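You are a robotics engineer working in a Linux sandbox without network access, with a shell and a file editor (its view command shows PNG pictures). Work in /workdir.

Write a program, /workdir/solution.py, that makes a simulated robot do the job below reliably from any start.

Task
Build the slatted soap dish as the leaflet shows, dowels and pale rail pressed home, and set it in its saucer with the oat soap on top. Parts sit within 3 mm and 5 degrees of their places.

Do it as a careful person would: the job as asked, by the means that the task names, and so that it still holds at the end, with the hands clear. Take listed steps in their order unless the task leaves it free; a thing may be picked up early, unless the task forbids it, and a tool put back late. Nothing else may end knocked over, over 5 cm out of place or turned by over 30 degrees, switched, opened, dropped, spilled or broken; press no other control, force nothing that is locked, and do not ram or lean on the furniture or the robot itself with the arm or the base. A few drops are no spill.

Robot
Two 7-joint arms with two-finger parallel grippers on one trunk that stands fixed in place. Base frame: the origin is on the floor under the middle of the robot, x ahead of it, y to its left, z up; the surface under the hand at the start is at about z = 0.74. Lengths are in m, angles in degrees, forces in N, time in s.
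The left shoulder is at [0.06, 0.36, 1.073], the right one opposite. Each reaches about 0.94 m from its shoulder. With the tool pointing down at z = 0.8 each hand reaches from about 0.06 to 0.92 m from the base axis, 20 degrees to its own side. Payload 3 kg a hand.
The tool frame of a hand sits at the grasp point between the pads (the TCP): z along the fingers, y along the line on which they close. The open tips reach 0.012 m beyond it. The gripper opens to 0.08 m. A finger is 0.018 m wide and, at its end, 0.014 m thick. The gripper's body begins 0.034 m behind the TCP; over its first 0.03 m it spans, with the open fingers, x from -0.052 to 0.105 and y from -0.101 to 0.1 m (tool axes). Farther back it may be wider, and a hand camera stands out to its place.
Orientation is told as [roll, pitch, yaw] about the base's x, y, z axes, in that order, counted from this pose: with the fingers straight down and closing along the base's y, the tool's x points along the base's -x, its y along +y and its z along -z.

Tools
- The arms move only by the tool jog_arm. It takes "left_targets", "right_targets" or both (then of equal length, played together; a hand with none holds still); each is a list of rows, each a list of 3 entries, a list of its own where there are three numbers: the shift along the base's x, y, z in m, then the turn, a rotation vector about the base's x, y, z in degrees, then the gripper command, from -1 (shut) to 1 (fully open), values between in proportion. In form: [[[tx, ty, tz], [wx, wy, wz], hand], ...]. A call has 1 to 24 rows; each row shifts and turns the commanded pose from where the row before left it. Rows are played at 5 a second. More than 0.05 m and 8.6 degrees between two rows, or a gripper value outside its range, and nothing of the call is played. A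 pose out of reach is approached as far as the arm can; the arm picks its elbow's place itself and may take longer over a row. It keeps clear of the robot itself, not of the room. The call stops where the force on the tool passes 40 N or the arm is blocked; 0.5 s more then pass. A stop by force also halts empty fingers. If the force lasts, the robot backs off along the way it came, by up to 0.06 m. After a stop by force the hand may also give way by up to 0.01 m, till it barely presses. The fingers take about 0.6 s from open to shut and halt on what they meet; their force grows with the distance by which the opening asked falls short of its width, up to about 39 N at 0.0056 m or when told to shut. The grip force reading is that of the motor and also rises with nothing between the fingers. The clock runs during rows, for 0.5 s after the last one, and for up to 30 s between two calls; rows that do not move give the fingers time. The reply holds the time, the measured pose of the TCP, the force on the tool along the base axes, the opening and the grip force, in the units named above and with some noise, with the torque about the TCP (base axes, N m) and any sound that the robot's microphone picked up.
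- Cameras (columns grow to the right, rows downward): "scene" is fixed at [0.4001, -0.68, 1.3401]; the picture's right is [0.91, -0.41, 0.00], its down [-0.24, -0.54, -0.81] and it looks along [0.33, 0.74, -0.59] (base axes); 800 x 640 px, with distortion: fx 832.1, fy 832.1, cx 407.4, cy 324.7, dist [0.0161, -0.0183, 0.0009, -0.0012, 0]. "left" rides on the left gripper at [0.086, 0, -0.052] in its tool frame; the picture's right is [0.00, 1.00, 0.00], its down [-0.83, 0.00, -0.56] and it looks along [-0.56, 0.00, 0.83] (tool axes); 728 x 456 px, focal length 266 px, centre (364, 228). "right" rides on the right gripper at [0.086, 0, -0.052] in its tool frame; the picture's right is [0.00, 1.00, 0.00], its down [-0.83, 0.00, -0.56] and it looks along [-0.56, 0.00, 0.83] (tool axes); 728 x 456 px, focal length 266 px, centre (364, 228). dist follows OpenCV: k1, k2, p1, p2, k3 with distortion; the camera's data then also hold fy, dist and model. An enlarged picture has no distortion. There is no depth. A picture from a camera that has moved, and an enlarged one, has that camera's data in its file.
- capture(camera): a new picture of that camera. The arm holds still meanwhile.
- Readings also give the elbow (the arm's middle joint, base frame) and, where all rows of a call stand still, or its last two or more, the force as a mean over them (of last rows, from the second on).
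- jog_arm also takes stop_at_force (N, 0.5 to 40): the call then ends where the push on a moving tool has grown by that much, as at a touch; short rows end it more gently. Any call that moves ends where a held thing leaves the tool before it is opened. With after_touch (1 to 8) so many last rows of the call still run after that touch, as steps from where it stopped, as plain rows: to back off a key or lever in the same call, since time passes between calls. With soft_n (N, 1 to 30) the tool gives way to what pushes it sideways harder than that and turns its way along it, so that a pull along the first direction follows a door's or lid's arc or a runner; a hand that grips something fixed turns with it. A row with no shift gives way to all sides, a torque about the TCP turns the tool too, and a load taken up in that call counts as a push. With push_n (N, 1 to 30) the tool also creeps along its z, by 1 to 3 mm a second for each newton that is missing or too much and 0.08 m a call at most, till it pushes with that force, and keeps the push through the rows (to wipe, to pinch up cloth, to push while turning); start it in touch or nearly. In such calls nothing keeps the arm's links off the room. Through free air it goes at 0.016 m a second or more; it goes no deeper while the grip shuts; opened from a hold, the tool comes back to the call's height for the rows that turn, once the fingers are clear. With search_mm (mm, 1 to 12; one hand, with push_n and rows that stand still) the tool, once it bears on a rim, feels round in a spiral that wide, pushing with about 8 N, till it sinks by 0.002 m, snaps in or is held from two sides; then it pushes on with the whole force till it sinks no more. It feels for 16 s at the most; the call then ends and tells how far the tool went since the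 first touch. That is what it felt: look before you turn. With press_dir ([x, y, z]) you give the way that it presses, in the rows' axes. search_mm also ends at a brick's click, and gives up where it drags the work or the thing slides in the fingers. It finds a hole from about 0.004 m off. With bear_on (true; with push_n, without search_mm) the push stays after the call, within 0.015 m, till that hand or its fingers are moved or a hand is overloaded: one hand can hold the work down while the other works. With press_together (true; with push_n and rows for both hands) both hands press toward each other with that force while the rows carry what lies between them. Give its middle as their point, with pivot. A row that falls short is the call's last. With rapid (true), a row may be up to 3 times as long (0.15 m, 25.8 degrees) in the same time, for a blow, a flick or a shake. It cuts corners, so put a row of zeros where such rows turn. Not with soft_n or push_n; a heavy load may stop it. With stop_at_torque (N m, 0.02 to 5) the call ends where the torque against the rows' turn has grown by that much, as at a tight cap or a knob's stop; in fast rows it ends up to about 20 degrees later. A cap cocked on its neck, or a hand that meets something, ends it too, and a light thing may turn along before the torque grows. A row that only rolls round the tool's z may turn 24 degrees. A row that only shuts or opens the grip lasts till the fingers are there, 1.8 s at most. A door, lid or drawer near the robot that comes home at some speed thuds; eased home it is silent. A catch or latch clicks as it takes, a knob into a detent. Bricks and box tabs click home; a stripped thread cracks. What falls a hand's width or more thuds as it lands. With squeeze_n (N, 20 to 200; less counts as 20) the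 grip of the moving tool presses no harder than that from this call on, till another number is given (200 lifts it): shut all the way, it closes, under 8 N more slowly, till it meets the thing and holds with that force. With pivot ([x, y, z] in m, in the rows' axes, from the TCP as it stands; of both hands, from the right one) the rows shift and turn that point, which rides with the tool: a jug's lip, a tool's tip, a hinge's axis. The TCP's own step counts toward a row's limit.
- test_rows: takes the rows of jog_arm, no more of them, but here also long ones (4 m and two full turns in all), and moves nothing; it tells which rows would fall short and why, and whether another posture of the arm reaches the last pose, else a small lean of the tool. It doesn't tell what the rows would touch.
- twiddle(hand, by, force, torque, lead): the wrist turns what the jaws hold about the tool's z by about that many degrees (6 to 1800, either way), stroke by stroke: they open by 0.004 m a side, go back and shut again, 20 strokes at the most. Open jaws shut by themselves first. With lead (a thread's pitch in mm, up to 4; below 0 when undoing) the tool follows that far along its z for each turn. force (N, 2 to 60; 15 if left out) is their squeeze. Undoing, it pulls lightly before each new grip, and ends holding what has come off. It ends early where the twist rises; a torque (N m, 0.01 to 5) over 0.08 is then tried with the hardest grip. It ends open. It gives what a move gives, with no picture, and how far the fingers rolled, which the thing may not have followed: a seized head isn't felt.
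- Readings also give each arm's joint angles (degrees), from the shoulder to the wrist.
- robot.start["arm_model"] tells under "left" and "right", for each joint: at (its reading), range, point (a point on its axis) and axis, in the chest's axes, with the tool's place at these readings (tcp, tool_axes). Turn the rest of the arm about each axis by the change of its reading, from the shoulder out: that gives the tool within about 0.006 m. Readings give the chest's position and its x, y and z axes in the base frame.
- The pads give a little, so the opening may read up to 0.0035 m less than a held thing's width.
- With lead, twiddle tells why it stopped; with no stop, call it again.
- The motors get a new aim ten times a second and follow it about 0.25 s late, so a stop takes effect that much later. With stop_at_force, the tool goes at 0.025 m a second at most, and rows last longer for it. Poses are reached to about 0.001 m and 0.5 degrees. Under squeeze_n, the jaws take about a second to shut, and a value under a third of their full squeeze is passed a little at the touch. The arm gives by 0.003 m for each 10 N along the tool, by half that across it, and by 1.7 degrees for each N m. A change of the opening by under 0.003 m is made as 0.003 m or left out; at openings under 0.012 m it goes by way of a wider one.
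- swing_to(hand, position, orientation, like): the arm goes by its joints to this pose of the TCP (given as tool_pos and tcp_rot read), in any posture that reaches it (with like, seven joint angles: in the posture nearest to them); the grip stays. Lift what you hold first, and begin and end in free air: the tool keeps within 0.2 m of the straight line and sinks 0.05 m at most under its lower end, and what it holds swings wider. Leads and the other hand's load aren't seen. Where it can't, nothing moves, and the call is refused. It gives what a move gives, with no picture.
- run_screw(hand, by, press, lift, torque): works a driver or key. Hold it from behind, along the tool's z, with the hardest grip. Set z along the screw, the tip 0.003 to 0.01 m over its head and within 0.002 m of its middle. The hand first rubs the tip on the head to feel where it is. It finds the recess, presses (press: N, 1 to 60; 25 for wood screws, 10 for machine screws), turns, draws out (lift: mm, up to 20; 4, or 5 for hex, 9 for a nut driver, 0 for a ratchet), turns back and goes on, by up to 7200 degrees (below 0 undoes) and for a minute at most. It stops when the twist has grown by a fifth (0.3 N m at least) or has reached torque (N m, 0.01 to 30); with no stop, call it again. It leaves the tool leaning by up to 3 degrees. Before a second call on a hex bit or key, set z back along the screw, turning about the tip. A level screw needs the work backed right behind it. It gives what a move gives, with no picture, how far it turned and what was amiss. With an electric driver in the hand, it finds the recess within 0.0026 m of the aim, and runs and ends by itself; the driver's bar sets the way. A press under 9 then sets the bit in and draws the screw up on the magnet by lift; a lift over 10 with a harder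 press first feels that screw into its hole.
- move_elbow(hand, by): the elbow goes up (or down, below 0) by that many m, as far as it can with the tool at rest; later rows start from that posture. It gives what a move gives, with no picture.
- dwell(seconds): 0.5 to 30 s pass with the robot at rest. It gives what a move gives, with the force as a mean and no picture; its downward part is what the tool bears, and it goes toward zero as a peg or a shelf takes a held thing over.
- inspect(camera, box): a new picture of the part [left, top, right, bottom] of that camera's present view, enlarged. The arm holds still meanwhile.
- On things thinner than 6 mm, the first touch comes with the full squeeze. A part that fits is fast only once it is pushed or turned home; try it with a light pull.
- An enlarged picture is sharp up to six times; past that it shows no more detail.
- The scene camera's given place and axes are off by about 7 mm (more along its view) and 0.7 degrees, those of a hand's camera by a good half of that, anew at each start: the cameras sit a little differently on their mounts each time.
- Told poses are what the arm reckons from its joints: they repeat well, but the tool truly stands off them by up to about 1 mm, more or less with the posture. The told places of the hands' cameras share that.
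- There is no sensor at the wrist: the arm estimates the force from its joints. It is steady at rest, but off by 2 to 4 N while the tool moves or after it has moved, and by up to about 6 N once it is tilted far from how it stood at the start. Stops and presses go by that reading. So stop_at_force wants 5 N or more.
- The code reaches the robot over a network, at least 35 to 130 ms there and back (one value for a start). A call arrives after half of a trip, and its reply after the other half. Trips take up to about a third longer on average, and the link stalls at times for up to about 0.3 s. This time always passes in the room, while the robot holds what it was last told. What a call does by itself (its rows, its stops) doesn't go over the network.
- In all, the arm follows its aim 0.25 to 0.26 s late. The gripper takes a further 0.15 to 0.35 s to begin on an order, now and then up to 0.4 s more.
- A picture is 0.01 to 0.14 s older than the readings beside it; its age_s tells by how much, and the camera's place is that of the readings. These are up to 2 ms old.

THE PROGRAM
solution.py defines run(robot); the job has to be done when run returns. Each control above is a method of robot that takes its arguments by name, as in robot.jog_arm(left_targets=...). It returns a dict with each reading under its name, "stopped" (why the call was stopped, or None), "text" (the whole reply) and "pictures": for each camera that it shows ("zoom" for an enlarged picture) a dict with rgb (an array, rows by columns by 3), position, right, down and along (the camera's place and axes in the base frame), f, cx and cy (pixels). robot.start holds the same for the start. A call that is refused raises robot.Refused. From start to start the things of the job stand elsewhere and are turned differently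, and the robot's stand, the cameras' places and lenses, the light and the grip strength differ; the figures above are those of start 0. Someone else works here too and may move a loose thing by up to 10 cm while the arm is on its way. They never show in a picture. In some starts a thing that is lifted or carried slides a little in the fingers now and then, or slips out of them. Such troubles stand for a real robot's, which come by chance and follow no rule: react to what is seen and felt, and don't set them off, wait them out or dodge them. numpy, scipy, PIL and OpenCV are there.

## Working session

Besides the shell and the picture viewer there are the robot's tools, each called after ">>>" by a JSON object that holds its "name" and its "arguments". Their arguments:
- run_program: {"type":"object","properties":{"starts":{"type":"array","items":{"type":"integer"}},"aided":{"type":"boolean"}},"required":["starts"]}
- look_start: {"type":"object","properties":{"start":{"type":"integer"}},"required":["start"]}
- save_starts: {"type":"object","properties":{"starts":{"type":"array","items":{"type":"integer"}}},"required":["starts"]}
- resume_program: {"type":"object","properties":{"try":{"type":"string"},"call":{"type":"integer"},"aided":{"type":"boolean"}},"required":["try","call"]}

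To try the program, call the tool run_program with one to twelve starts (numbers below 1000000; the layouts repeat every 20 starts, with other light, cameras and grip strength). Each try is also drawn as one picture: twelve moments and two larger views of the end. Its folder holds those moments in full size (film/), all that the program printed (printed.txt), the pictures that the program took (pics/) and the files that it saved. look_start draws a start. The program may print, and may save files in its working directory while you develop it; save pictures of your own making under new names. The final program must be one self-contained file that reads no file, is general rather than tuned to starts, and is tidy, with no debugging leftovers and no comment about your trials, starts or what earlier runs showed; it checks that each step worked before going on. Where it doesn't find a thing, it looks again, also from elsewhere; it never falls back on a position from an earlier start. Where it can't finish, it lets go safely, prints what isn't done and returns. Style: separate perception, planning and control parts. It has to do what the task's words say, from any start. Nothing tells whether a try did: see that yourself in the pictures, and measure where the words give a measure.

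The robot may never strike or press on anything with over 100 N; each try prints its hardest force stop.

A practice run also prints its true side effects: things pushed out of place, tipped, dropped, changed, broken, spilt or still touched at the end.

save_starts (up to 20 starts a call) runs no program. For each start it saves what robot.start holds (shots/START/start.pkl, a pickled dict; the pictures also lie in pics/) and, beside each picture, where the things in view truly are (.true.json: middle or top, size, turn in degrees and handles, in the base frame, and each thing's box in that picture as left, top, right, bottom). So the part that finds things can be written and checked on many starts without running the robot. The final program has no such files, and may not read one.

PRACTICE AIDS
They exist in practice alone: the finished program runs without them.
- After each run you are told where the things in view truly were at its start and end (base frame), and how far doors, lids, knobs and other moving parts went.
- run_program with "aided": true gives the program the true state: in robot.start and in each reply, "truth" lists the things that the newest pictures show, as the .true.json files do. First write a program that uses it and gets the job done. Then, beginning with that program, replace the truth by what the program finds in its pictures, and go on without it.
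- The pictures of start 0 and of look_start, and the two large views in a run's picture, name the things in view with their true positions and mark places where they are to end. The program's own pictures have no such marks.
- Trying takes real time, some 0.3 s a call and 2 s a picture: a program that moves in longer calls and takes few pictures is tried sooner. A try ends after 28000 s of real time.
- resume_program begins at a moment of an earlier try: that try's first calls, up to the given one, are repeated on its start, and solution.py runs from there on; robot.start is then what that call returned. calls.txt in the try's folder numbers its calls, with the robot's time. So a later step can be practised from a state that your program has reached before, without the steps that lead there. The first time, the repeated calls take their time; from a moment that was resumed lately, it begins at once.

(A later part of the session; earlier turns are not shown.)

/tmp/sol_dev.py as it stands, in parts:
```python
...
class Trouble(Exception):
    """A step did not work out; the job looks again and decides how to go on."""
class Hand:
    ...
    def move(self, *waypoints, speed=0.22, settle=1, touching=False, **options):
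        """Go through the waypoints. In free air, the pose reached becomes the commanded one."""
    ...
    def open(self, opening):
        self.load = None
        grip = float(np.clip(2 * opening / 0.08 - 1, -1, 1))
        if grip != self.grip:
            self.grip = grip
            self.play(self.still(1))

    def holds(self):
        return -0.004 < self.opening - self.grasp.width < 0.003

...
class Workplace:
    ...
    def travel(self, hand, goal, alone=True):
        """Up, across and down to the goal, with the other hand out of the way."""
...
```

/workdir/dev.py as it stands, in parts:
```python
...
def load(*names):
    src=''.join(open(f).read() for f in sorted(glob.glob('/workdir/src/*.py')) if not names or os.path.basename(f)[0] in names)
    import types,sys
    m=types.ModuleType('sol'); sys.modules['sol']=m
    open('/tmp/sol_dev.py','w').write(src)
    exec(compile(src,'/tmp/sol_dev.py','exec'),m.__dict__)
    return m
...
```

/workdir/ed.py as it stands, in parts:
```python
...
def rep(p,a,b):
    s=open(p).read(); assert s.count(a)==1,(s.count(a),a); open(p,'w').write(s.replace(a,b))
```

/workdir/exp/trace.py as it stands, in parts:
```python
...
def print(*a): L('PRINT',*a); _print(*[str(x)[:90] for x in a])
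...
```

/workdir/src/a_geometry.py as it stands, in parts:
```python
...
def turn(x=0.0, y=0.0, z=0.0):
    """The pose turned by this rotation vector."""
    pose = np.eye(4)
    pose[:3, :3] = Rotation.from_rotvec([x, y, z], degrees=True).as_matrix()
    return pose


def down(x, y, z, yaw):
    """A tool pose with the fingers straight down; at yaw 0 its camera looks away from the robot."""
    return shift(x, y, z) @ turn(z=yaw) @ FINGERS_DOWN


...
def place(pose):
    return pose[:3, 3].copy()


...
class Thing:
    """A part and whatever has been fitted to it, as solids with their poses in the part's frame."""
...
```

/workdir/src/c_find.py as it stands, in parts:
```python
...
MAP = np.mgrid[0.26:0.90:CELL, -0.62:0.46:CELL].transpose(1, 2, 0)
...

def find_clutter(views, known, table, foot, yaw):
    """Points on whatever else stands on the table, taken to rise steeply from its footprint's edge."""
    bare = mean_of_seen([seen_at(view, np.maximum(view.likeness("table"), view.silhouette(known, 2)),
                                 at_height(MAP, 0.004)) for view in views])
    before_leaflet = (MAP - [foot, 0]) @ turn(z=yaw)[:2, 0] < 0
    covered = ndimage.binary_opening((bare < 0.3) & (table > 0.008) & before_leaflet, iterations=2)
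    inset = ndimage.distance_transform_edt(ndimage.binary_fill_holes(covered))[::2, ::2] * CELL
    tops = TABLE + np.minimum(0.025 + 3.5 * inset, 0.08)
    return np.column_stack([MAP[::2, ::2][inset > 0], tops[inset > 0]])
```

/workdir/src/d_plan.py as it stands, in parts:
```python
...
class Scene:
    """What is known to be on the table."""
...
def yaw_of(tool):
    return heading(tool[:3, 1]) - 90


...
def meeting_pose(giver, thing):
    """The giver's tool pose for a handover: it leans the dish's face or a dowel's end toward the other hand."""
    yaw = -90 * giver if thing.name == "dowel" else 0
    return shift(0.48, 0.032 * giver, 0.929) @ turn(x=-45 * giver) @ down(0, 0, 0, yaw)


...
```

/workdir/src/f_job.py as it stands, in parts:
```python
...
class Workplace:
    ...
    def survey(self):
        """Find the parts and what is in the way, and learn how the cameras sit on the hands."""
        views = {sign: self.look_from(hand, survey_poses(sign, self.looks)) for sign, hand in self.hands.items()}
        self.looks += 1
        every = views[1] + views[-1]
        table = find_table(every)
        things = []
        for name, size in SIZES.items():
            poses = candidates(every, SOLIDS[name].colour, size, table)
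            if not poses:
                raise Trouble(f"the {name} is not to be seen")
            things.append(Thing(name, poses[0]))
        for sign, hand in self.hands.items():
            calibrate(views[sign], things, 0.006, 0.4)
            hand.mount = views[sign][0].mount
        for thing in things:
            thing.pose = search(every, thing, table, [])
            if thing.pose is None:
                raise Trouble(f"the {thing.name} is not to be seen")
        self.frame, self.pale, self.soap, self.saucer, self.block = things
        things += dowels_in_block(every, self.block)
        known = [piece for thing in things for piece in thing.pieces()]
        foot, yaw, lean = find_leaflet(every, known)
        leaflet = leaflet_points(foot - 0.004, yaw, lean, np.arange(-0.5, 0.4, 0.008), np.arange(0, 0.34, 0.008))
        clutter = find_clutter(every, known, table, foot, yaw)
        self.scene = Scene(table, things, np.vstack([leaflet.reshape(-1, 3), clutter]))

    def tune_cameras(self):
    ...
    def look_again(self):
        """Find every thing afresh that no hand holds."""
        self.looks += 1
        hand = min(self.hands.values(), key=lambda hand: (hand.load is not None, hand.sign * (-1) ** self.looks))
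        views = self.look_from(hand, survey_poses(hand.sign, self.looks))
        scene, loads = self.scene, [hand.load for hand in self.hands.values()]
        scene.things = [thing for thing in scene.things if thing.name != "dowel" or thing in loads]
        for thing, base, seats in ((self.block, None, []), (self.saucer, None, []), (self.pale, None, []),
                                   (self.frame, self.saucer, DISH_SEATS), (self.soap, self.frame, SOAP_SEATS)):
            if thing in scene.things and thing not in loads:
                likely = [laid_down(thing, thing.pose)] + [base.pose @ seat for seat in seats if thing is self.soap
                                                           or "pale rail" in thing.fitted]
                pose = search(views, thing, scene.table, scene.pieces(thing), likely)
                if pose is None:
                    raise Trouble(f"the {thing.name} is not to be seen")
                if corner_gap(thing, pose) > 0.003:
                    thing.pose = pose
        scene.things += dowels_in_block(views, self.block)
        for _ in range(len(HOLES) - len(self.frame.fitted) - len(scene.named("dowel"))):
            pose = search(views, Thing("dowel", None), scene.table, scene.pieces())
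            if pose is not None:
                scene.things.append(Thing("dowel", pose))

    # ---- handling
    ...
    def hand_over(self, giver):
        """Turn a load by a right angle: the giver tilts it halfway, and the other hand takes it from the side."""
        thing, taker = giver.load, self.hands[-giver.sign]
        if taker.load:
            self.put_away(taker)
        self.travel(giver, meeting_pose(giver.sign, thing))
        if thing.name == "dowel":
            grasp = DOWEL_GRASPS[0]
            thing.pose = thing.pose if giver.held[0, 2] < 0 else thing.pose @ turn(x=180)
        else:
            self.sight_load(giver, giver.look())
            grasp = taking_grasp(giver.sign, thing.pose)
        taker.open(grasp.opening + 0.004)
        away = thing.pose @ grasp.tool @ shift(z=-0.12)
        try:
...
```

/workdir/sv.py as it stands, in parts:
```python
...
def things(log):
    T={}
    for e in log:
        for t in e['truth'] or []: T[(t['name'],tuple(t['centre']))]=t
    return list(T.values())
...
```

```bash
cd /workdir && sed -n 320,620p src/f_job.py; cat exp/fault.py; cat exp/trace.py; cat mk.sh; cat off.py; cat res.py
```

```text
        self.pale_seat = None       # set once the dowels are seen to stand in line
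        self.built = False
        self.slack = 0.0013         # how far a laid thing may lie from its place

    def next_step(self):
        if self.scene is None:
            return "find the parts", self.survey
        if not self.tuned:
            return "tune the cameras", self.tune_cameras
        if not self.arranged:
            return "arrange the rails", self.arrange_rails
        if len(self.frame.fitted) < len(HOLES):
            return f"fit dowel {len(self.frame.fitted) + 1}", self.fit_dowel
        if self.pale_seat is None:
            return "true the dowels", self.true_dowels
        if "pale rail" not in self.frame.fitted:
            return "fit the pale rail", self.fit_pale_rail
        if not self.built:
            return "check the pale rail", self.check_pale_rail
        if not self.sits(self.frame, self.saucer, DISH_SEATS):
            return "lay the dish in the saucer", self.lay_dish
        if not self.sits(self.soap, self.frame, self.soap_seats()):
            return "lay the soap on the dish", self.lay_soap
        return None

    def sits(self, thing, base, seats):
        offset, angle = misfit(thing.pose, [base.pose @ seat for seat in seats])
        return not self.holder(thing.name) and offset < self.slack and angle < 1500 * self.slack

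    # ---- building the dish

    def dowel_plan(self, dowel, frame_pose, hole):
        """The (merit, (sign, pose)) for fitting a dowel, with its pose turned to suit the grasp."""
        grasp, obstacles = DOWEL_GRASPS[0], self.scene.obstacles(dowel, self.frame)
        goal = frame_pose @ dowel_seat(hole) @ grasp.tool
        options = []
        for sign, yaw in itertools.product(self.hands, range(0, 360, 15)):
            pose = shift(*place(dowel.pose)) @ turn(z=yaw)
            twist = abs(wrist_angle(sign, pose @ grasp.tool) - wrist_angle(sign, goal))
            value = merit(sign, [pose @ grasp.tool, goal], grasp.opening, obstacles) if twist < 100 else None
            if value is not None:
                options.append((value - twist / 300, (sign, pose)))
        return max(options, key=lambda option: option[0], default=None)

    def frame_merit(self, pose):
        """How easily the remaining dowels go into the frame at this pose; None if they don't."""
        holes = sorted(set(range(len(HOLES))) - set(self.frame.fitted))
        plans = [self.dowel_plan(dowel, pose, hole) for dowel in self.scene.named("dowel")
                 if upright(dowel.pose) for hole in (holes[0], holes[-1])]
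        return min((plan[0] for plan in plans), default=0.0) if all(plans) else None

    def pale_plan(self, pale_pose):
        """A way to fetch the pale rail once the dowels have moved from the block to the frame."""
        obstacles = self.scene.obstacles(self.pale, *self.scene.named("dowel"))
        dowels = [apply(self.frame.pose @ dowel_seat(hole), SOLIDS["dowel"].skin) for hole in range(len(HOLES))]
        return plan_carry(pale_pose, RAIL_GRASPS, [self.frame.pose @ PALE_SEAT @ half for half in HALF_TURNS],
                          np.vstack([obstacles] + dowels))

    def place_frame(self):
        """Choose the end of the dark rail to begin at, and move the rail if the dowels can't get to it."""
        def choice(pose):
            ways = [pose] if self.frame.fitted else [pose @ half for half in HALF_TURNS]
            return best((self.frame_merit(way), way) for way in ways)

        if choice(self.frame.pose) is None:
            self.move_aside(self.frame, lambda pose: choice(pose) is not None, near=(0.5, 0.0))
        if choice(self.frame.pose) is not None:
            self.frame.pose = choice(self.frame.pose)

    def arrange_rails(self):
        self.place_frame()
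        if not self.pale_plan(self.pale.pose):
            self.move_aside(self.pale, self.pale_plan)
        self.arranged = True

    def lift_fallen_dowel(self, dowel, hole):
        """Grip a dowel that lies flat, with a hand whose partner can bring it to the hole."""
        def plan(pose):
            return plan_carry(pose, FALLEN_GRASPS, [pose], obstacles, givers)

        grasp, obstacles = DOWEL_GRASPS[0], self.scene.obstacles(dowel)
        goal = self.frame.pose @ dowel_seat(hole) @ grasp.tool
        givers = [-sign for sign in self.hands if merit(sign, [goal], grasp.opening, obstacles) is not None]
        if not plan(dowel.pose):
            self.move_aside(dowel, plan)
        return self.pick(dowel, *plan(dowel.pose))

    def fetch_dowel(self, hole):
        """A hand that holds a dowel ready for the hole. One that has fallen over is taken first."""
        hand = self.holder("dowel")
        fallen = [dowel for dowel in self.scene.named("dowel") if not upright(dowel.pose)]
        if hand is None and fallen:
            self.place_frame()
            hand = self.lift_fallen_dowel(fallen[0], hole)
        if hand and not upright(hand.held):
            hand = self.hand_over(hand)
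        if hand and self.seat_for(hand, self.frame, [dowel_seat(hole)]) is not None:
            return hand
        if hand:
            self.put_away(hand)
        self.place_frame()
        for dowel in sorted(self.scene.named("dowel"), key=lambda dowel: distance(dowel.pose, self.frame.pose)):
            plan = upright(dowel.pose) and self.dowel_plan(dowel, self.frame.pose, hole)
            if plan:
                sign, dowel.pose = plan[1]
                return self.pick(dowel, sign, DOWEL_GRASPS[0])
        raise Trouble("no dowel is to be had")

    def fit_dowel(self):
        """Press a dowel into the next hole. One that has slid in the fingers is only started, then gripped anew."""
        hole = len(HOLES) - 1 - len(self.frame.fitted)
        hand = self.fetch_dowel(hole)
        for _ in range(3):
            tool = self.bring(hand, self.frame, [dowel_seat(hole)], HOLE_DEPTH, 0.02, CLOSE_UP)
            firm = distance(hand.held, inverse(hand.grasp.tool)) < 0.004
            snapped, short = hand.press(tool, PRESS_FORCE if firm else LIGHT_FORCE, HOLE_MOUTH)
            if snapped or short < HOLE_MOUTH:
                break
            hand.held = hand.held @ shift(z=HOLE_DEPTH - short)
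        else:
            raise Trouble("the dowel does not go into its hole")
        self.scene.things.remove(hand.load)
        self.frame.fitted[hole] = (SOLIDS["dowel"], dowel_seat(hole))
        self.let_go(hand)
        if not snapped:
            self.unsnapped.add(hole)
            self.press_dowel(hole, (0.0, 0.0))

    def press_dowel(self, hole, lean):
        """Grip a dowel that stands in the frame, press it home and take this lean out of its top."""
        plan = plan_carry(self.frame.pose, moved_grasps([dowel_seat(hole)], DOWEL_GRASPS), [self.frame.pose],
                          self.scene.obstacles(self.frame))
        if plan is None:
            raise Trouble("the dowel in the frame is out of reach")
        hand = self.pick(self.frame, *plan)
        pose = hand.load.pose
        if hole in self.unsnapped:
            hand.bear(shift(z=-0.004) @ hand.pose, PRESS_FORCE)
            self.unsnapped.discard(hole)
        else:
            hand.bear(hand.pose, 18.0)
        foot = pose @ shift(HOLES[hole])
        righting = turn(*np.degrees([lean[1], -lean[0], 0.0]) / DOWEL_LENGTH)
        hand.move(foot @ righting @ inverse(foot) @ hand.aim, speed=0.01, settle=2, touching=True)
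        hand.ease()
        self.let_go(hand)
        self.frame.pose = pose

    def look_at_frame(self):
        """A view of the upright frame from the side."""
        view = self.look_at([self.frame.pose @ down(0, 0, 0.15, yaw) for yaw in (-90, 90)])
        self.sight(self.frame, view)
        return view

    def true_dowels(self):
        """Straighten the dowels until their tops stand in line for the pale rail."""
        for limit in (0.0008, 0.0009, 0.001, 0.0012):
            leans, fit = dowel_leans(self.look_at_frame(), self.frame, self.scene.pieces(self.frame))
            if fit.support.min() < 0.4:
                raise Trouble("a dowel in the frame can't be made out")
            strays = leans - np.median(leans, axis=0)
            holes = self.unsnapped | set(np.flatnonzero(np.abs(strays).max(axis=1) > limit))
            if not holes:
                self.pale_seat = shift((leans[:, 0].max() + leans[:, 0].min()) / 2) @ PALE_SEAT
                return
            for hole in sorted(holes):
                self.press_dowel(hole, strays[hole])
        raise Trouble("the dowels do not stand in line")

    def fit_pale_rail(self):
        seats = [self.pale_seat @ half for half in HALF_TURNS]
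        hand = self.fetch(self.pale, RAIL_GRASPS, self.frame, seats)
        tool = self.bring(hand, self.frame, seats, HOLE_DEPTH, 0.04)
        snapped, short = hand.press(tool, PRESS_FORCE, HOLE_MOUTH)
        if not snapped and short > HOLE_MOUTH:
            hand.move(shift(z=0.03) @ tool, speed=0.03)
            self.pale_seat = None
            raise Trouble("the pale rail does not go onto the dowels")
        self.scene.things.remove(self.pale)
        self.frame.fitted["pale rail"] = (SOLIDS["pale rail"], self.pale_seat)
        if not snapped:
            self.unsnapped.add("pale rail")
        self.let_go(hand)

    def check_pale_rail(self):
        """See that the pale rail is down at both ends, and press it once more where it is not."""
        gaps, fit = pale_gaps(self.look_at_frame(), self.frame, self.scene.pieces(self.frame))
        if fit.quality < 0.5:
            raise Trouble("the pale rail can't be made out on the frame")
        if gaps.max() < 0.002 and not self.unsnapped:
            self.built = True
            return
        x = float(np.clip(15 * (gaps[1] - gaps[0]), -0.03, 0.03))
        grasps = moved_grasps([shift(x, 0, gaps.mean())], UPRIGHT_GRASPS)
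        plan = plan_carry(self.frame.pose, grasps, [self.frame.pose], self.scene.obstacles(self.frame))
        if plan is None:
            raise Trouble("the pale rail is out of reach")
        hand, pose = self.pick(self.frame, *plan), self.frame.pose
        hand.press(shift(z=-gaps.mean()) @ hand.pose, PRESS_FORCE + 2)
        self.unsnapped.clear()
        self.let_go(hand)
        self.frame.pose = pose

    # ---- laying the dish and the soap in the saucer

    def lift_upright_dish(self):
        """Grip the upright dish, if possible with the hand whose partner has the easier way to the saucer."""
        def plan(pose):
            obstacles = self.scene.obstacles(self.frame)
            options = []
            for sign, grasp in itertools.product(self.hands, UPRIGHT_GRASPS):
                giving = merit(sign, [pose @ grasp.tool], grasp.opening, obstacles)
                second = taking_grasp(sign, meeting_pose(sign, self.frame) @ inverse(grasp.tool))
                taking = [merit(-sign, [self.saucer.pose @ seat @ second.tool], second.opening, obstacles)
                          for seat in DISH_SEATS]
                if giving is not None:
                    options.append((giving + 2 * max(-2 if value is None else value for value in taking), (sign, grasp)))
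            return best(options)

        if not plan(self.frame.pose):
            self.move_aside(self.frame, plan)
        return self.pick(self.frame, *plan(self.frame.pose))

    def lay_dish(self):
        if misfit(self.soap.pose, [self.frame.pose @ seat for seat in SOAP_SEATS])[0] < 0.03:
            self.move_aside(self.soap, lambda pose: True)
        hand = self.holder("dark rail")
        if hand is None and upright(self.frame.pose):
            hand = self.lift_upright_dish()
        if hand and upright(hand.held):
            self.hand_over(hand)
        hand = self.fetch(self.frame, LEDGE_GRASPS, self.saucer, DISH_SEATS)
        self.set_down(hand, self.bring(hand, self.saucer, DISH_SEATS, 0.012, 0.04))
        self.check_saucer(self.frame, TABLE + SAUCER_FLOOR)

    def soap_seats(self):
        """The soap's seats on the dish, drawn halfway toward the saucer's middle."""
        offset = place(self.saucer.pose) - place(self.frame.pose @ SOAP_SEATS[0])
        return [shift(*offset * [0.5, 0.5, 0] @ self.frame.pose[:3, :3]) @ seat for seat in SOAP_SEATS]

    def lay_soap(self):
        hand = self.fetch(self.soap, SOAP_GRASPS, self.frame, self.soap_seats())
        self.set_down(hand, self.bring(hand, self.frame, self.soap_seats(), 0.01, 0.04))
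        self.check_saucer(self.soap, self.frame.pose[2, 3] + DOWEL_RADIUS)

    def check_saucer(self, laid, floor):
        """Measure the saucer and what lies in it, looking along the rails; each look allows a little more slack."""
        laid.pose = laid_down(laid, laid.pose, floor)
        view = self.look_at([self.saucer.pose @ turn(z=yaw) @ down(0.01, 0, 0.1, 0) for yaw in (0, 180)])
        for thing in dict.fromkeys([self.saucer, self.frame, laid]):
            self.sight(thing, view)
        self.slack = min(self.slack + 0.0002, 0.0025)

    # ---- the whole

    def work(self):
        """Take step after step. Gives the title of the step that could not be done, or None."""
        tries, in_doubt = Counter(), False
        while self.next_step() or in_doubt:
            title, step = self.next_step() or ("check the result", None)
            tries[title] += 1
            if tries[title] > MOST_TRIES:
                return title
            try:
                if in_doubt and self.scene:
                    self.look_again()
                else:
                    step()
                in_doubt = False
            except Trouble as trouble:
                print(f"{title}: {trouble}")
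                in_doubt = True
        return None

    def withdraw(self):
        """Put down what is still held and take both hands clear."""
        for hand in self.hands.values():
            for _ in range(3):
                try:
                    if hand.load:
                        self.put_away(hand)
                    self.travel(hand, parking(hand.sign), alone=False)
                    break
                except Trouble as trouble:
                    print(f"withdraw: {trouble}")


def run(robot):
    job = Job(robot)
    undone = job.work()
    job.withdraw()
    print(f"Not done from this step on: {undone}." if undone else "The dish is built and lies in its saucer with the soap.")

# ---- fault injection: let go of loads during level travel
import random
_CH={'dowel':0.3,'pale rail':0.0,'upright':0.0,'flat':0.0,'soap':0.0}
_MAXF={'dowel':2}
_CNT=Counter(); _RNG=[None]
_mv=Hand.move
def _fmove(h,*w,**k):
    if _RNG[0] is None: _RNG[0]=random.Random(str(h.robot.start['left_tool_pos'])+str(h.robot.start['pictures']['left']['position']))
    if h.load and len(w)>1:
        kind=h.load.name
        if kind=='dark rail' and 'pale rail' in h.load.fitted: kind='upright' if upright(h.held) else 'flat'
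        if _CNT[kind]<_MAXF.get(kind,1) and (kind!='dowel' or upright(h.held)) and _RNG[0].random()<_CH.get(kind,0):
            _CNT[kind]+=1
            rows=h.rows(list(w),0.22)[:20]; n=_RNG[0].randrange(0,max(1,len(rows)-1)) if kind!='upright' else 0
            rows=rows[:n+3]
            g=2*(h.opening+0.012)/0.08-1
            a=max(0,n-1)
            rows=[[r[0],r[1],g if i>=a else r[2]] for i,r in enumerate(rows)]+[[[0,0,0],[0,0,0],g]]*2
            h.play(rows); h.rest(); h.rest()
            L('FAULT',kind,n,place(h.pose)); _print('FAULT',kind)
            h.check_load()
    return _mv(h,*w,**k)
Hand.move=_fmove


# ---- development tracing (not part of the final program)
import pickle, traceback, time as _time
np.set_printoptions(precision=4,suppress=True,linewidth=200)
_F=[]; _V=[]; _TR=[None]; _N=[0]; _T=[0]
def L(*a): _F.append(f"[{_N[0]} {_T[0]:.0f}s] "+' '.join(str(x) for x in a))
def _d(a,b): return (np.r_[(place(b)-place(a))*1000,rotation_between(a,b)]).round(1)
def _wrap(owner,name,after):
    f=owner[name] if isinstance(owner,dict) else getattr(owner,name)
    def g(*a,**k):
        r=f(*a,**k); after(r,*a,**k); return r
    if isinstance(owner,dict): owner[name]=g
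    else: setattr(owner,name,g)
def _play(r,h,control,**k):
    if 'by' in k: L('  elbow',h.side,np.round(_Q[-1][2]),'->',np.round(r[h.side+'_joint angles']),place(h.pose)-place(h.aim),round(r['time']-_T[0],1))
    _N[0]+=1; _T[0]=r['time']
    ex=[l for l in r['text'].split('\n') if not l.startswith(('left_','right_','chest','time',"left joints","right joints"))]
    if r['stopped'] or ex and 'by' not in k: L('  jog',h.side,place(h.pose),'op',h.opening,'F',r[h.side+'_ft_force'],r['stopped'] or '',ex)
    q=np.array(r[h.side+'_joint angles']); _Q.append((h.side,_N[0],q,place(h.pose)))
    if _P: _P[0].append(f"{(h.pose[2,3]-_P[1][2,3])*1000:.1f}:{h.lift:.0f}({(h.pose[0,3]-_P[1][0,3])*1000:.1f},{(h.pose[1,3]-_P[1][1,3])*1000:.1f})"+'S'*('snap' in r['text']))
_P=[]; _Q=[]
_wrap(Hand,'command',_play)
_press=Hand.bear
def _pr(h,goal,*a,**k):
    _P[:]=[[],goal]
    try: return _press(h,goal,*a,**k)
    finally: L('  press',' '.join(_P[0])); _P.clear()
Hand.bear=_pr
_VI=View.__init__
def _vi(v,pic,*a,**k):
    _VI(v,pic,*a,**k); _N[0]+=1; v.no=len(_V); _V.append(dict(pic=pic,args=a,n=_N[0],truth=_TR[0]))
View.__init__=_vi
_wrap(globals(),'locate',lambda r,views,thing,guess,*a,**k: len(views)==1 and L('  locate',thing.name,'v',views[0].no,place(r[0]),round(heading(r[0][:3,0]),1),'d',_d(guess,r[0])[[0,1,5]],'q',round(r[1].quality,2),'seen',r[1].seen.sum().round(2)))
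_wrap(globals(),'locate_in_hand',lambda r,view,thing,held,*a,**k: L('  in hand',thing.name,'v',view.no,(place(r[0])*1000).round(1),'d',_d(held,r[0]),'q',round(r[1].quality,2),'seen',r[1].seen.sum().round(2)))
_wrap(globals(),'calibrate',lambda r,views,*a,**k: L('  calibrate',(views[0].mount*[1e3,1e3,1e3,1,1,1]).round(2),r.support.round(2)))
_wrap(globals(),'search',lambda r,views,thing,*a,**k: L('  search',thing.name,None if r is None else (place(r),round(heading(r[:3,0])),r[2,:3].round(2))))
_wrap(globals(),'dowel_leans',lambda r,*a,**k: L('  leans',(r[0][:,0]*1000).round(1),(r[0][:,1]*1000).round(1),r[1].support.round(1)))
_wrap(globals(),'pale_gaps',lambda r,*a,**k: L('  gaps',(r[0]*1000).round(1),round(r[1].quality,2)))
_wrap(Job,'check_saucer',lambda r,j,*a,**k: L('  laid',np.round(misfit(j.frame.pose,[j.saucer.pose@s for s in DISH_SEATS]),4),np.round(misfit(j.soap.pose,[j.frame.pose@s for s in SOAP_SEATS]),4)))
for _n in ('put_away','move_aside','drag_clear','press_dowel','look_again','hand_over'): _wrap(Job,_n,lambda r,j,*a,_n=_n,**k: L('  DID',_n,[getattr(x,'name',x) for x in a if not callable(x) and not isinstance(x,(Hand,list))]))
_wrap(Hand,'take',lambda r,h,t,*a,**k: L('  take',h.side,t.name,place(h.pose),'yaw',round(yaw_of(h.pose)),'op',h.opening,h.reading[h.side+'_grip_force']))
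_print=print
def print(*a): L('PRINT',*a); _print(*[str(x)[:90] for x in a])
_run=run
class _R:
    def __init__(s,r): s._r=r; s.start=r.start; s.Refused=r.Refused
    def __getattr__(s,n):
        def f(**k):
            r=getattr(s._r,n)(**k)
            if r.get('truth'): _TR[0]=r['truth']
            return r
        return f
def run(robot):
    t=_time.process_time()
    try: _run(_R(robot))
    except Exception: L(traceback.format_exc()); _print(traceback.format_exc()[-400:])
    finally:
        L('cpu',_time.process_time()-t); open('trace.txt','w').write('\n'.join(_F)+'\n'); pickle.dump(_V,open('views.pkl','wb')); pickle.dump(_Q,open('joints.pkl','wb'))
#!/bin/sh
cd /workdir
if [ "$1" = final ]; then cat src/*.py > solution.py; else cat src/*.py exp/trace.py $1 > solution.py; fi
python3 -c "import ast;ast.parse(open('solution.py').read())" && (python3 -m pyflakes solution.py 2>/dev/null | head; wc -l solution.py)
# offline: rebuild the job's scene from the survey views of a run
from rv import *
import pickle,os
class Rb:
    Refused=Exception
    def __init__(s,k): s.start=pickle.load(open(f'/workdir/shots/{k%20}/start.pkl','rb'))
def job_from(run):
    vs=views(run); j=S.Job(Rb(int(run.split('start')[1])))
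    q=[[V(d) for d in vs[:4]],[V(d) for d in vs[4:8]]]
    j.look_from=lambda hand,poses:q.pop(0)
    j.survey(); j.vs=vs
    return j
def plot(j,extra=[],out='v/a.png',k=1600,c=(0.62,-0.15),half=0.3):
    n=int(2*half*k); im=np.full((n,n,3),255,np.uint8)
    P=lambda p:(int((c[1]+half-p[1])*k),int((c[0]+half-p[0])*k))
    F=j.scene.fixtures
    for p in F[np.argsort(F[:,2])]:
        g=int(np.clip((p[2]-0.74)/0.1,0,1)*255); cv2.circle(im,P(p),2,(g,0,255-g) if p[2]<0.85 else (220,220,220),-1)
    for t in j.scene.things:
        for p in t.skin()[::2]: cv2.circle(im,P(p),1,(0,140,0),-1)
    T={}
    for d in j.vs[:8]:
        for t in d['truth'] or []: T[(t['name'],tuple(np.round(t['centre'],2)))]=t
    for t in T.values():
        if 'size' not in t: continue
        a=np.radians(t['yaw']);u=np.array([np.cos(a),np.sin(a)]);v=np.array([-u[1],u[0]]);cc=np.array(t['centre'][:2])
        cv2.polylines(im,[np.array([P(cc+u*s*t['size'][0]/2+v*r*t['size'][1]/2) for s,r in[(1,1),(1,-1),(-1,-1),(-1,1)]])],True,(0,0,0),1)
    for pts in extra:
        for p in pts: cv2.circle(im,P(p),1,(0,160,255),-1)
    if out: cv2.imwrite(out,im)
    return im,T
import sys,glob,re
# compact summary of the traces of a run number
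for d in sorted(glob.glob(f'/workdir/runs/{int(sys.argv[1]):03d}_start*'),key=lambda d:int(d.split('start')[1])):
    try: T=open(d+'/trace.txt').read().split('\n')
    except Exception: print(d,'no trace'); continue
    print('==',d.split('/')[-1],T[-2][:40])
    for l in T:
        m=re.search(r' q ([\d.]+) seen ([\d.]+)',l)
        odd='PRINT' in l and 'The dish is' not in l or 'DID' in l or 'FAULT' in l or 'leans' in l or 'laid' in l or 'gaps' in l or 'Error' in l or ('  jog' in l and 'snap' not in l and 'left the tool' not in l) or (m and float(m.group(1))<0.58)
        m=re.search(r'in hand.* d \[([^\]]*)\]',l)
        if m and max(abs(float(x)) for x in m.group(1).split())>2.0: odd=True
        if odd: print('  ',l[:int(sys.argv[2]) if len(sys.argv)>2 else 200])
```

```bash
cd /workdir && ls runs | tail -20 && python3 res.py 22 170 | cut -c1-190 | head -120; cat q.py
```

```text
019_start2
019_start3
019_start5
020_start11
020_start3
021_start10
021_start12
021_start13
021_start14
021_start15
021_start16
021_start17
021_start18
021_start19
021_start7
021_start9
022_start12
022_start4
022_start6
022_start9
== 022_start4 [181 451s] cpu 108.158859331
   [76 143s] FAULT dowel 4 [0.5228 0.0008 0.8647]
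   [76 143s] PRINT fit dowel 2: the dowel slipped out of the left hand
   [88 165s]   DID look_again []
   [101 202s] FAULT dowel 5 [0.5227 0.0018 0.8652]
   [101 202s] PRINT fit dowel 2: the dowel slipped out of the left hand
   [110 217s]   DID look_again []
   [117 254s]   locate dowel v 27 [0.4776 0.1022 0.745 ] 19.4 d [6.5 1.6 0.4] q 0.49 seen 1.0
   [119 257s]   jog right [0.4655 0.0993 0.7622] op 0.0239 F [-0.4, 0.8, 0.3] stopped in row 7 (right hand): the force on the tool changed by as much as was asked; the comma
   [120 258s] PRINT fit dowel 2: the right hand stopped short: stopped in row 7 (right hand): the force on the tool changed by as much as was asked; the commanded pose now l
   [129 274s]   DID look_again []
   [129 274s] PRINT fit dowel 2: there is no way to get at the dowel
   [140 315s]   DID look_again []
   [148 349s]   jog right [0.4655 0.0985 0.7623] op 0.0239 F [0.4, 0.7, 1.4] stopped in row 7 (right hand): the force on the tool changed by as much as was asked; the comman
   [149 350s] PRINT fit dowel 2: the right hand stopped short: stopped in row 7 (right hand): the force on the tool changed by as much as was asked; the commanded pose now l
   [159 367s]   DID look_again []
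   [165 401s]   jog right [0.4652 0.0986 0.7626] op 0.0243 F [0.7, 0.8, 0.4] stopped in row 6 (right hand): the force on the tool changed by as much as was asked; the comman
   [166 402s] PRINT fit dowel 2: the right hand stopped short: stopped in row 6 (right hand): the force on the tool changed by as much as was asked; the commanded pose now l
   [177 425s]   DID look_again []
   [181 451s] PRINT Not done from this step on: fit dowel 2.
== 022_start6 [441 725s] cpu 64.029310822
   [103 178s] PRINT fit dowel 3: the dowel slipped out of the left hand
   [116 203s]   DID look_again []
   [128 231s] FAULT dowel 1 [0.5615 0.1625 0.8656]
   [128 231s] PRINT fit dowel 3: the dowel slipped out of the left hand
   [139 250s]   DID look_again []
   [176 310s] FAULT dowel 4 [0.5226 0.2021 0.8649]
   [176 310s] PRINT fit dowel 4: the dowel slipped out of the left hand
   [187 332s]   DID look_again []
   [187 332s] PRINT fit dowel 4: there is no way to get at the dowel
   [198 368s]   DID look_again []
   [219 421s]   DID hand_over []
   [279 497s]   in hand dowel v 50 [ 0.1  0.4 42.9] d [-0.1  0.6 19.1 -0.  -1.2  0. ] q 1.0 seen 0.76
   [316 538s]   DID press_dowel [0, (0.0, 0.0)]
   [321 546s]   leans [ 0.7  0.2 -1.3  0.1  0.1 -0.1] [-0.2 -0.1  0.2 -0.   0.1 -0.2] [1. 1. 1. 1. 1. 1.]
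   [336 567s]   DID press_dowel [np.int64(2), array([-0.0014,  0.0003])]
   [340 574s]   leans [ 0.6  0.2 -0.1  0.1  0.1 -0.1] [-0.1 -0.  -0.3 -0.   0.2 -0.2] [1. 1. 1. 1. 1. 1.]
   [369 615s]   gaps [-0.1  0.1] 1.0
   [389 650s]   DID hand_over []
   [409 680s]   laid [0.0008 0.2634] [ 0.2402 33.5797]
   [438 718s]   laid [0.0007 0.2742] [0.0007 0.5758]
== 022_start9 [158 300s] cpu 33.930703639
   [78 147s] FAULT dowel 0 [0.4653 0.2038 0.8652]
   [78 147s] PRINT fit dowel 2: the dowel slipped out of the left hand
   [90 169s]   DID look_again []
   [90 169s] PRINT fit dowel 2: there is no way to get at the dowel
   [101 203s]   DID look_again []
   [122 257s]   jog right [ 0.4794 -0.0735  0.9697] op 0.0238 F [0.2, 2.4, -2.0]  ['right hand out of reach, approached as far as the arm can: row 2 (row 2: joint 5, 6 at it
   [123 258s] PRINT fit dowel 2: the right hand stopped short: out of reach
   [125 263s]   jog left [0.3965 0.4179 1.0594] op 0.0218 F [0.3, -1.0, 0.4]  ['heard: thud, thud']
   [127 266s] FAULT dowel 13 [0.3966 0.4178 1.0594]
   [127 266s] PRINT fit dowel 2: the dowel slipped out of the left hand
   [129 269s]   jog right [ 0.4493 -0.1996  1.0015] op 0.0238 F [0.3, 2.2, -1.2]  ['right hand out of reach, approached as far as the arm can: row 6 (row 6: joint 5, 6 at it
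   [130 270s] PRINT fit dowel 2: the right hand stopped short: out of reach
   [135 276s]   jog right [ 0.4452 -0.1871  1.0083] op 0.0238 F [0.4, 0.7, -1.8]  ['right hand out of reach, approached as far as the arm can: row 4 (row 4: joint 6, 7 at it
   [136 277s] PRINT fit dowel 2: the right hand stopped short: out of reach
   [138 279s]   jog right [ 0.4435 -0.1935  1.0086] op 0.0238 F [0.3, 2.0, -2.0]  ['right hand out of reach, approached as far as the arm can: row 1 (row 1: joint 6, 7 at it
   [139 280s] PRINT fit dowel 2: the right hand stopped short: out of reach
   [141 282s]   jog right [ 0.4421 -0.193   1.0087] op 0.0238 F [-0.3, 2.4, -0.8]  ['right hand out of reach, approached as far as the arm can: row 2 (row 2: joint 6, 7 at i
   [142 283s] PRINT fit dowel 2: the right hand stopped short: out of reach
   [144 285s]   jog right [ 0.4409 -0.1997  1.0091] op 0.0238 F [-0.9, 2.2, -0.9]  ['right hand out of reach, approached as far as the arm can: row 1 (row 1: joint 6, 7 at i
   [145 286s] PRINT fit dowel 2: the right hand stopped short: out of reach
   [147 288s]   jog right [ 0.44   -0.1961  1.0089] op 0.0238 F [-0.5, 0.1, -2.8]  ['right hand out of reach, approached as far as the arm can: row 2 (row 2: joint 6, 7 at i
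   [148 290s] PRINT fit dowel 2: the right hand stopped short: out of reach
   [151 293s]   jog right [ 0.4385 -0.2021  1.0091] op 0.0238 F [0.4, 0.5, -1.5]  ['right hand out of reach, approached as far as the arm can: row 1 (row 1: joint 6, 7 at it
   [152 294s] PRINT withdraw: the right hand stopped short: out of reach
   [154 296s]   jog right [ 0.4367 -0.2091  1.0086] op 0.0238 F [-0.3, 0.2, -1.1]  ['right hand out of reach, approached as far as the arm can: row 1 (row 1: joint 6, 7 at i
   [155 297s] PRINT withdraw: the right hand stopped short: out of reach
   [157 298s]   jog right [ 0.4351 -0.2154  1.009 ] op 0.0238 F [-0.1, 1.6, -1.7]  ['right hand out of reach, approached as far as the arm can: row 1 (row 1: joint 6, 7 at i
   [158 300s] PRINT withdraw: the right hand stopped short: out of reach
   [158 300s] PRINT Not done from this step on: fit dowel 2.
== 022_start12 [354 535s] cpu 27.092935613
   [207 311s]   leans [ 0.4 -0.2  1.  -0.4  0.2  0.2] [-0.  -0.1  0.1  0.3 -0.1 -0.1] [1. 1. 1. 1. 1. 1.]
   [219 337s]   in hand pale rail v 34 [-1.3  0.2 10.9] d [-1.3  0.5  3.6 -0.  -0.1  0.4] q 1.0 seen 0.84
   [244 374s]   gaps [0.1 0.1] 1.0
   [262 408s]   DID hand_over []
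   [267 420s]   in hand dark rail v 41 [-0.8 -0.5 21.7] d [-0.7 -0.1  2.6 -0.9  0.1  0.4] q 0.98 seen 2.79
   [287 444s]   laid [0.0019 0.2746] [ 0.1805 66.832 ]
   [320 484s]   laid [0.0008 0.1093] [ 0.182  67.2144]
   [349 524s]   laid [0.0008 0.0753] [0.0007 0.4736]
import pickle,sys,numpy as np,glob
np.set_printoptions(precision=3,suppress=True,linewidth=160)
for d in sorted(glob.glob(f'/workdir/runs/{int(sys.argv[1]):03d}_start*')):
    Q=pickle.load(open(d+'/joints.pkl','rb'))
    for s in('left','right'):
        q=np.array([x[2] for x in Q if x[0]==s]); print(d[-8:],s,'min',q.min(0).round(),'max',q.max(0).round())
```

```bash
cd /workdir && python3 - <<'E'
import pickle,numpy as np
np.set_printoptions(precision=3,suppress=True,linewidth=160)
Q=pickle.load(open('runs/022_start9/joints.pkl','rb'))
for s,n,q,p in Q:
    if 100<n<135: print(s,n,q.round(),p)
print()
Q=pickle.load(open('runs/022_start6/joints.pkl','rb'))
for s,n,q,p in Q:
    if 198<n<225 or 372<n<395: print(s,n,q.round(),p)
E
sed -n '/^\[10[1-9] /,/^\[12[3-9] /p' runs/022_start9/trace.txt | cut -c1-260 | head -40; sed -n '115,126p' runs/022_start9/calls.txt | cut -c1-200
```

```text
right 102 [-12. -37. -10. 152.  -7.  65. -17.] [ 0.379 -0.5    1.08 ]
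left 103 [ -7. -32.  -1. 149.  -1.  62. -49.] [0.427 0.413 1.072]
left 104 [-21. -36.  -2. 152.  -2.  65. -22.] [0.38  0.499 1.081]
right 105 [ 43.  43.  22.  92. -20.  49. 110.] [0.385 0.25  0.85 ]
right 106 [ 43.  48.  22.  91. -22.  45. 111.] [0.386 0.249 0.805]
right 108 [ 44.  48.  21.  91. -23.  44. 112.] [0.384 0.251 0.799]
right 109 [ 48.  53.  16.  90. -20.  40. 110.] [0.384 0.251 0.754]
right 110 [ 48.  53.  16.  90. -20.  40. 110.] [0.384 0.251 0.754]
right 111 [ 47.  42.  18.  93. -16.  48. 108.] [0.385 0.251 0.851]
right 112 [ 26.  24.  -4. 127. -94. -33.  49.] [ 0.469 -0.     0.909]
right 113 [ -16.   36.   38.  113. -136.  -32.   68.] [ 0.481 -0.033  0.929]
left 114 [-21. -36.  -2. 152.  -2.  65. -22.] [0.38  0.499 1.081]
left 115 [  49.  -12.  -26.  142.   57.   45. -109.] [0.482 0.095 1.043]
left 116 [  54.    0.  -23.  138.   73.   40. -118.] [0.482 0.035 0.982]
left 118 [  54.    6.  -21.  135.   79.   40. -121.] [0.482 0.009 0.958]
left 119 [  55.    6.  -21.  135.   78.   39. -120.] [0.482 0.009 0.958]
right 120 [ -16.   36.   38.  113. -136.  -32.   68.] [ 0.481 -0.032  0.929]
right 121 [ -26.   37.   49.  113. -149.  -33.   79.] [ 0.481 -0.053  0.95 ]
right 122 [ -36.   40.   62.  113. -163.  -32.   92.] [ 0.479 -0.073  0.97 ]
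right 123 [ -36.   40.   62.  113. -163.  -33.   92.] [ 0.479 -0.073  0.97 ]
left 124 [  54.    6.  -21.  135.   78.   40. -120.] [0.482 0.009 0.959]
left 125 [ -9. -41.  -3. 160.   3.  55. -31.] [0.397 0.418 1.059]
left 126 [ -9. -41.  -3. 160.   3.  55. -31.] [0.397 0.418 1.059]
left 127 [ -9. -41.  -3. 160.   3.  55. -31.] [0.397 0.418 1.059]
right 128 [ -36.   40.   62.  113. -163.  -32.   92.] [ 0.479 -0.073  0.97 ]
right 129 [ -74.   18.   85.  129. -164.  -33.  108.] [ 0.449 -0.2    1.002]
right 130 [ -73.   18.   85.  129. -164.  -33.  108.] [ 0.45  -0.199  1.002]
left 131 [ -9. -43.  -2. 156.   2.  60. -30.] [0.397 0.418 1.09 ]
left 132 [-19. -37.  -4. 150.  -3.  67. -21.] [0.38  0.501 1.091]
left 133 [-19. -36.  -4. 152.  -3.  65. -21.] [0.38 0.5  1.08]
right 134 [ -73.   18.   85.  129. -164.  -33.  108.] [ 0.45  -0.199  1.002]

right 199 [-19. -36.  -4. 152.  -3.  65. -21.] [ 0.379 -0.499  1.079]
left 200 [-10. -31.   5. 149.   3.  62. -55.] [0.434 0.387 1.07 ]
left 201 [-26. -36.   2. 152.   2.  65. -25.] [0.379 0.499 1.08 ]
right 202 [ 26.  12.  13. 132.  -5.  36. -80.] [ 0.468 -0.031  0.897]
right 203 [  36.   48.   20.   83.  -18.   53. -104.] [0.512 0.203 0.851]
right 204 [  37.   52.   18.   82.  -20.   49. -103.] [0.512 0.202 0.805]
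right 206 [  37.   53.   19.   82.  -20.   48. -103.] [0.51  0.203 0.799]
right 207 [  38.   58.   18.   80.  -21.   46. -103.] [0.51  0.203 0.754]
right 208 [  38.   58.   18.   80.  -21.   46. -103.] [0.51  0.203 0.754]
right 209 [  35.   48.   20.   83.  -19.   52. -104.] [0.51  0.203 0.85 ]
right 210 [ -22.   12.   55.  138.   72.   30. -123.] [ 0.48  -0.033  0.929]
left 211 [-26. -36.   2. 152.   2.  65. -25.] [0.379 0.499 1.08 ]
left 212 [  38.  -10.  -13.  142.   60.   45. -109.] [0.48  0.087 1.036]
left 213 [  42.    1.  -10.  138.   74.   39. -117.] [0.479 0.027 0.976]
left 215 [  43.    7.   -8.  135.   79.   37. -120.] [0.481 0.002 0.951]
left 216 [  43.    7.   -8.  135.   79.   37. -120.] [0.481 0.002 0.951]
right 217 [ -22.   12.   56.  138.   72.   29. -123.] [ 0.48  -0.032  0.929]
right 218 [ -25.    5.   55.  140.   73.   36. -122.] [ 0.48  -0.053  0.95 ]
right 219 [ -29.  -10.   49.  142.   71.   53. -120.] [ 0.481 -0.103  1.   ]
right 220 [ -29.  -10.   49.  142.   71.   53. -120.] [ 0.481 -0.103  1.   ]
right 221 [-69. -48.  40. 150.  30.  73. -50.] [ 0.381 -0.5    1.08 ]
left 222 [  40.    6.  -19.  152.    5.   22. -105.] [0.457 0.213 0.85 ]
left 223 [  40.    6.  -19.  152.    5.   22. -105.] [0.457 0.214 0.847]
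left 373 [  36.   -1.  -15.  155.   -1.   26. -100.] [0.438 0.212 0.873]
left 374 [  35.    8.  -13.  155.    5.   18. -104.] [0.437 0.213 0.828]
left 375 [  35.    8.  -12.  155.    6.   18. -105.] [0.437 0.213 0.828]
left 376 [  35.    3.  -14.  155.    2.   22. -102.] [0.437 0.213 0.851]
left 377 [ 35.   8.  -5. 137.  74.  41. -36.] [0.478 0.041 0.924]
left 378 [ 36.   7.  -4. 137.  80.  38. -36.] [0.48  0.034 0.929]
right 380 [-69. -47.  39. 150.  30.  72. -50.] [ 0.381 -0.499  1.08 ]
right 381 [-45. -38.  19. 151.  13.  66. -35.] [ 0.381 -0.5    1.08 ]
right 382 [-15.  -4.  34. 144.  71.  48. -35.] [ 0.479 -0.122  0.968]
right 383 [ -9.  10.  38. 140.  78.  34. -42.] [ 0.481 -0.062  0.909]
right 385 [ -9.  17.  41. 137.  80.  28. -43.] [ 0.48  -0.037  0.884]
right 386 [ -9.  17.  41. 137.  80.  28. -43.] [ 0.48  -0.037  0.884]
left 387 [ 36.   7.  -4. 137.  80.  38. -36.] [0.48  0.033 0.928]
left 388 [ 34.   3.  -5. 140.  76.  40. -33.] [0.48  0.055 0.95 ]
left 389 [ 30.  -7.  -8. 143.  65.  45. -27.] [0.481 0.103 1.   ]
left 390 [ -6. -38. -16. 152. -11.  66. -14.] [0.379 0.499 1.08 ]
right 391 [ 21.  13.  10. 136.  86.  36. -45.] [ 0.48  -0.037  0.884]
right 392 [ 26.   5.  -2. 152.  -0.  23. -56.] [ 0.444 -0.187  0.85 ]
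right 393 [ 25.  11.  -1. 152.   0.  17. -56.] [ 0.445 -0.188  0.817]
[101 203s]   search block (array([0.5293, 0.2267, 0.752 ]), -4, array([0., 0., 1.]))
[101 203s]   search saucer (array([ 0.5692, -0.049 ,  0.7465]), 83, array([0., 0., 1.]))
[101 203s]   search pale rail (array([ 0.5286, -0.223 ,  0.7475]), -72, array([0., 0., 1.]))
[101 203s]   search dark rail (array([0.4024, 0.1548, 0.7475]), -82, array([0., 0., 1.]))
[101 203s]   search soap (array([ 0.3576, -0.0964,  0.753 ]), -64, array([0., 0., 1.]))
[101 203s]   search dowel (array([0.4063, 0.2347, 0.745 ]), -36, array([1., 0., 0.]))
[101 203s]   DID look_again []
[107 227s]   locate dowel v 26 [0.4051 0.2348 0.745 ] -36.6 d [-1.2  0.1 -0.2] q 1.0 seen 1.0
[110 232s]   take right dowel [0.3842 0.2508 0.7536] yaw -37 op 0.0086 30.1
[117 250s]   in hand dowel v 27 [-0.3  0.3 58.9] d [ 0.3  0.4  0.1 -0.  -0.1 -0. ] q 0.95 seen 0.79
[119 254s]   take left dowel [0.4818 0.0091 0.9583] yaw -90 op 0.0101 29.7
[122 257s]   jog right [ 0.4794 -0.0735  0.9697] op 0.0238 F [0.2, 2.4, -2.0]  ['right hand out of reach, approached as far as the arm can: row 2 (row 2: joint 5, 6 at its end (1 is at the shoulder); short by 0.024 m and 1.0 degrees)']
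[123 258s] PRINT fit dowel 2: the right hand stopped short: out of reach
115 247.7 s jog_arm
116 249.9 s jog_arm
117 250.0 s capture
118 252.3 s jog_arm
119 253.5 s jog_arm
120 254.5 s jog_arm
121 255.9 s jog_arm
122 256.9 s jog_arm
123 258.1 s jog_arm
124 259.0 s move_elbow
125 263.2 s jog_arm
126 264.8 s jog_arm
```

```bash
cd /workdir && cat ed.py && python3 - <<'E'
from ed import *
# table limited by the leaflet
rep(C,'''def find_clutter(views, known, table, foot, yaw):
    """Points on whatever else stands on the table, taken to rise steeply from its footprint's edge."""''','''def before_leaflet(foot, yaw):
    """For each cell of the map, how far it lies in front of the leaflet's foot."""
    return ([foot, 0] - MAP) @ turn(z=yaw)[:2, 0]


def find_clutter(views, known, table):
    """Points on whatever else stands on the table, taken to rise steeply from its footprint's edge."""''')
rep(C,'''    before_leaflet = (MAP - [foot, 0]) @ turn(z=yaw)[:2, 0] < 0
    covered = ndimage.binary_opening((bare < 0.3) & (table > 0.008) & before_leaflet, iterations=2)
''','''    covered = ndimage.binary_opening((bare < 0.3) & (table > 0.008), iterations=2)
''')
rep(F,'''        clutter = find_clutter(every, known, table, foot, yaw)
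        self.scene = Scene(table, things, np.vstack([leaflet.reshape(-1, 3), clutter]))
''','''        table = np.minimum(table, before_leaflet(foot, yaw) + 0.008)
        self.scene = Scene(table, things, np.vstack([leaflet.reshape(-1, 3), find_clutter(every, known, table)]))
''')
rep(F,'''            if pose is not None:
                scene.things.append(Thing("dowel", pose))
''','''            if pose is None:
                raise Trouble("a dowel is not to be seen")
            scene.things.append(Thing("dowel", pose))
''')
rep(F,'''        """Find every thing afresh that no hand holds."""''','''        """Find every thing afresh that no hand holds, from other places and by the other hand than last time."""''')
# handover: upright first, tilt afterwards
rep(F,'''        self.travel(giver, meeting_pose(giver.sign, thing))
''','''        meeting = meeting_pose(giver.sign, thing)
        self.travel(giver, down(*place(meeting) + [0, 0.1 * giver.sign, 0.02], yaw_of(meeting @ turn(y=0))))
        giver.move(meeting, settle=2)
''')
E
python3 - <<'E'
import sys; sys.path.insert(0,'/workdir')
exec(''.join(open(f'/workdir/src/{n}').read() for n in ['a_geometry.py','b_view.py','c_find.py','d_plan.py']))
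for g in (1,-1):
  for n in ('dowel','dark rail'):
    m=meeting_pose(g,Thing(n,None)); print(g,n,yaw_of(m), m[:3,2].round(2), m[:3,1].round(2))
E
```

```text
A,B,C,D,E_,F=['/workdir/src/'+n for n in ('a_geometry.py','b_view.py','c_find.py','d_plan.py','e_control.py','f_job.py')]
def sub(p,a,b,new):
    s=open(p).read(); i=s.index(a); j=s.index(b,i) if b else len(s)
    open(p,'w').write(s[:i]+new+s[j:])
def rep(p,a,b):
    s=open(p).read(); assert s.count(a)==1,(s.count(a),a); open(p,'w').write(s.replace(a,b))
1 dowel -89.99999999999999 [ 0.   -0.71 -0.71] [ 1.  0. -0.]
1 dark rail 0.0 [ 0.   -0.71 -0.71] [ 0.    0.71 -0.71]
-1 dowel 90.0 [ 0.    0.71 -0.71] [-1.  0.  0.]
-1 dark rail 0.0 [ 0.    0.71 -0.71] [0.   0.71 0.71]
```

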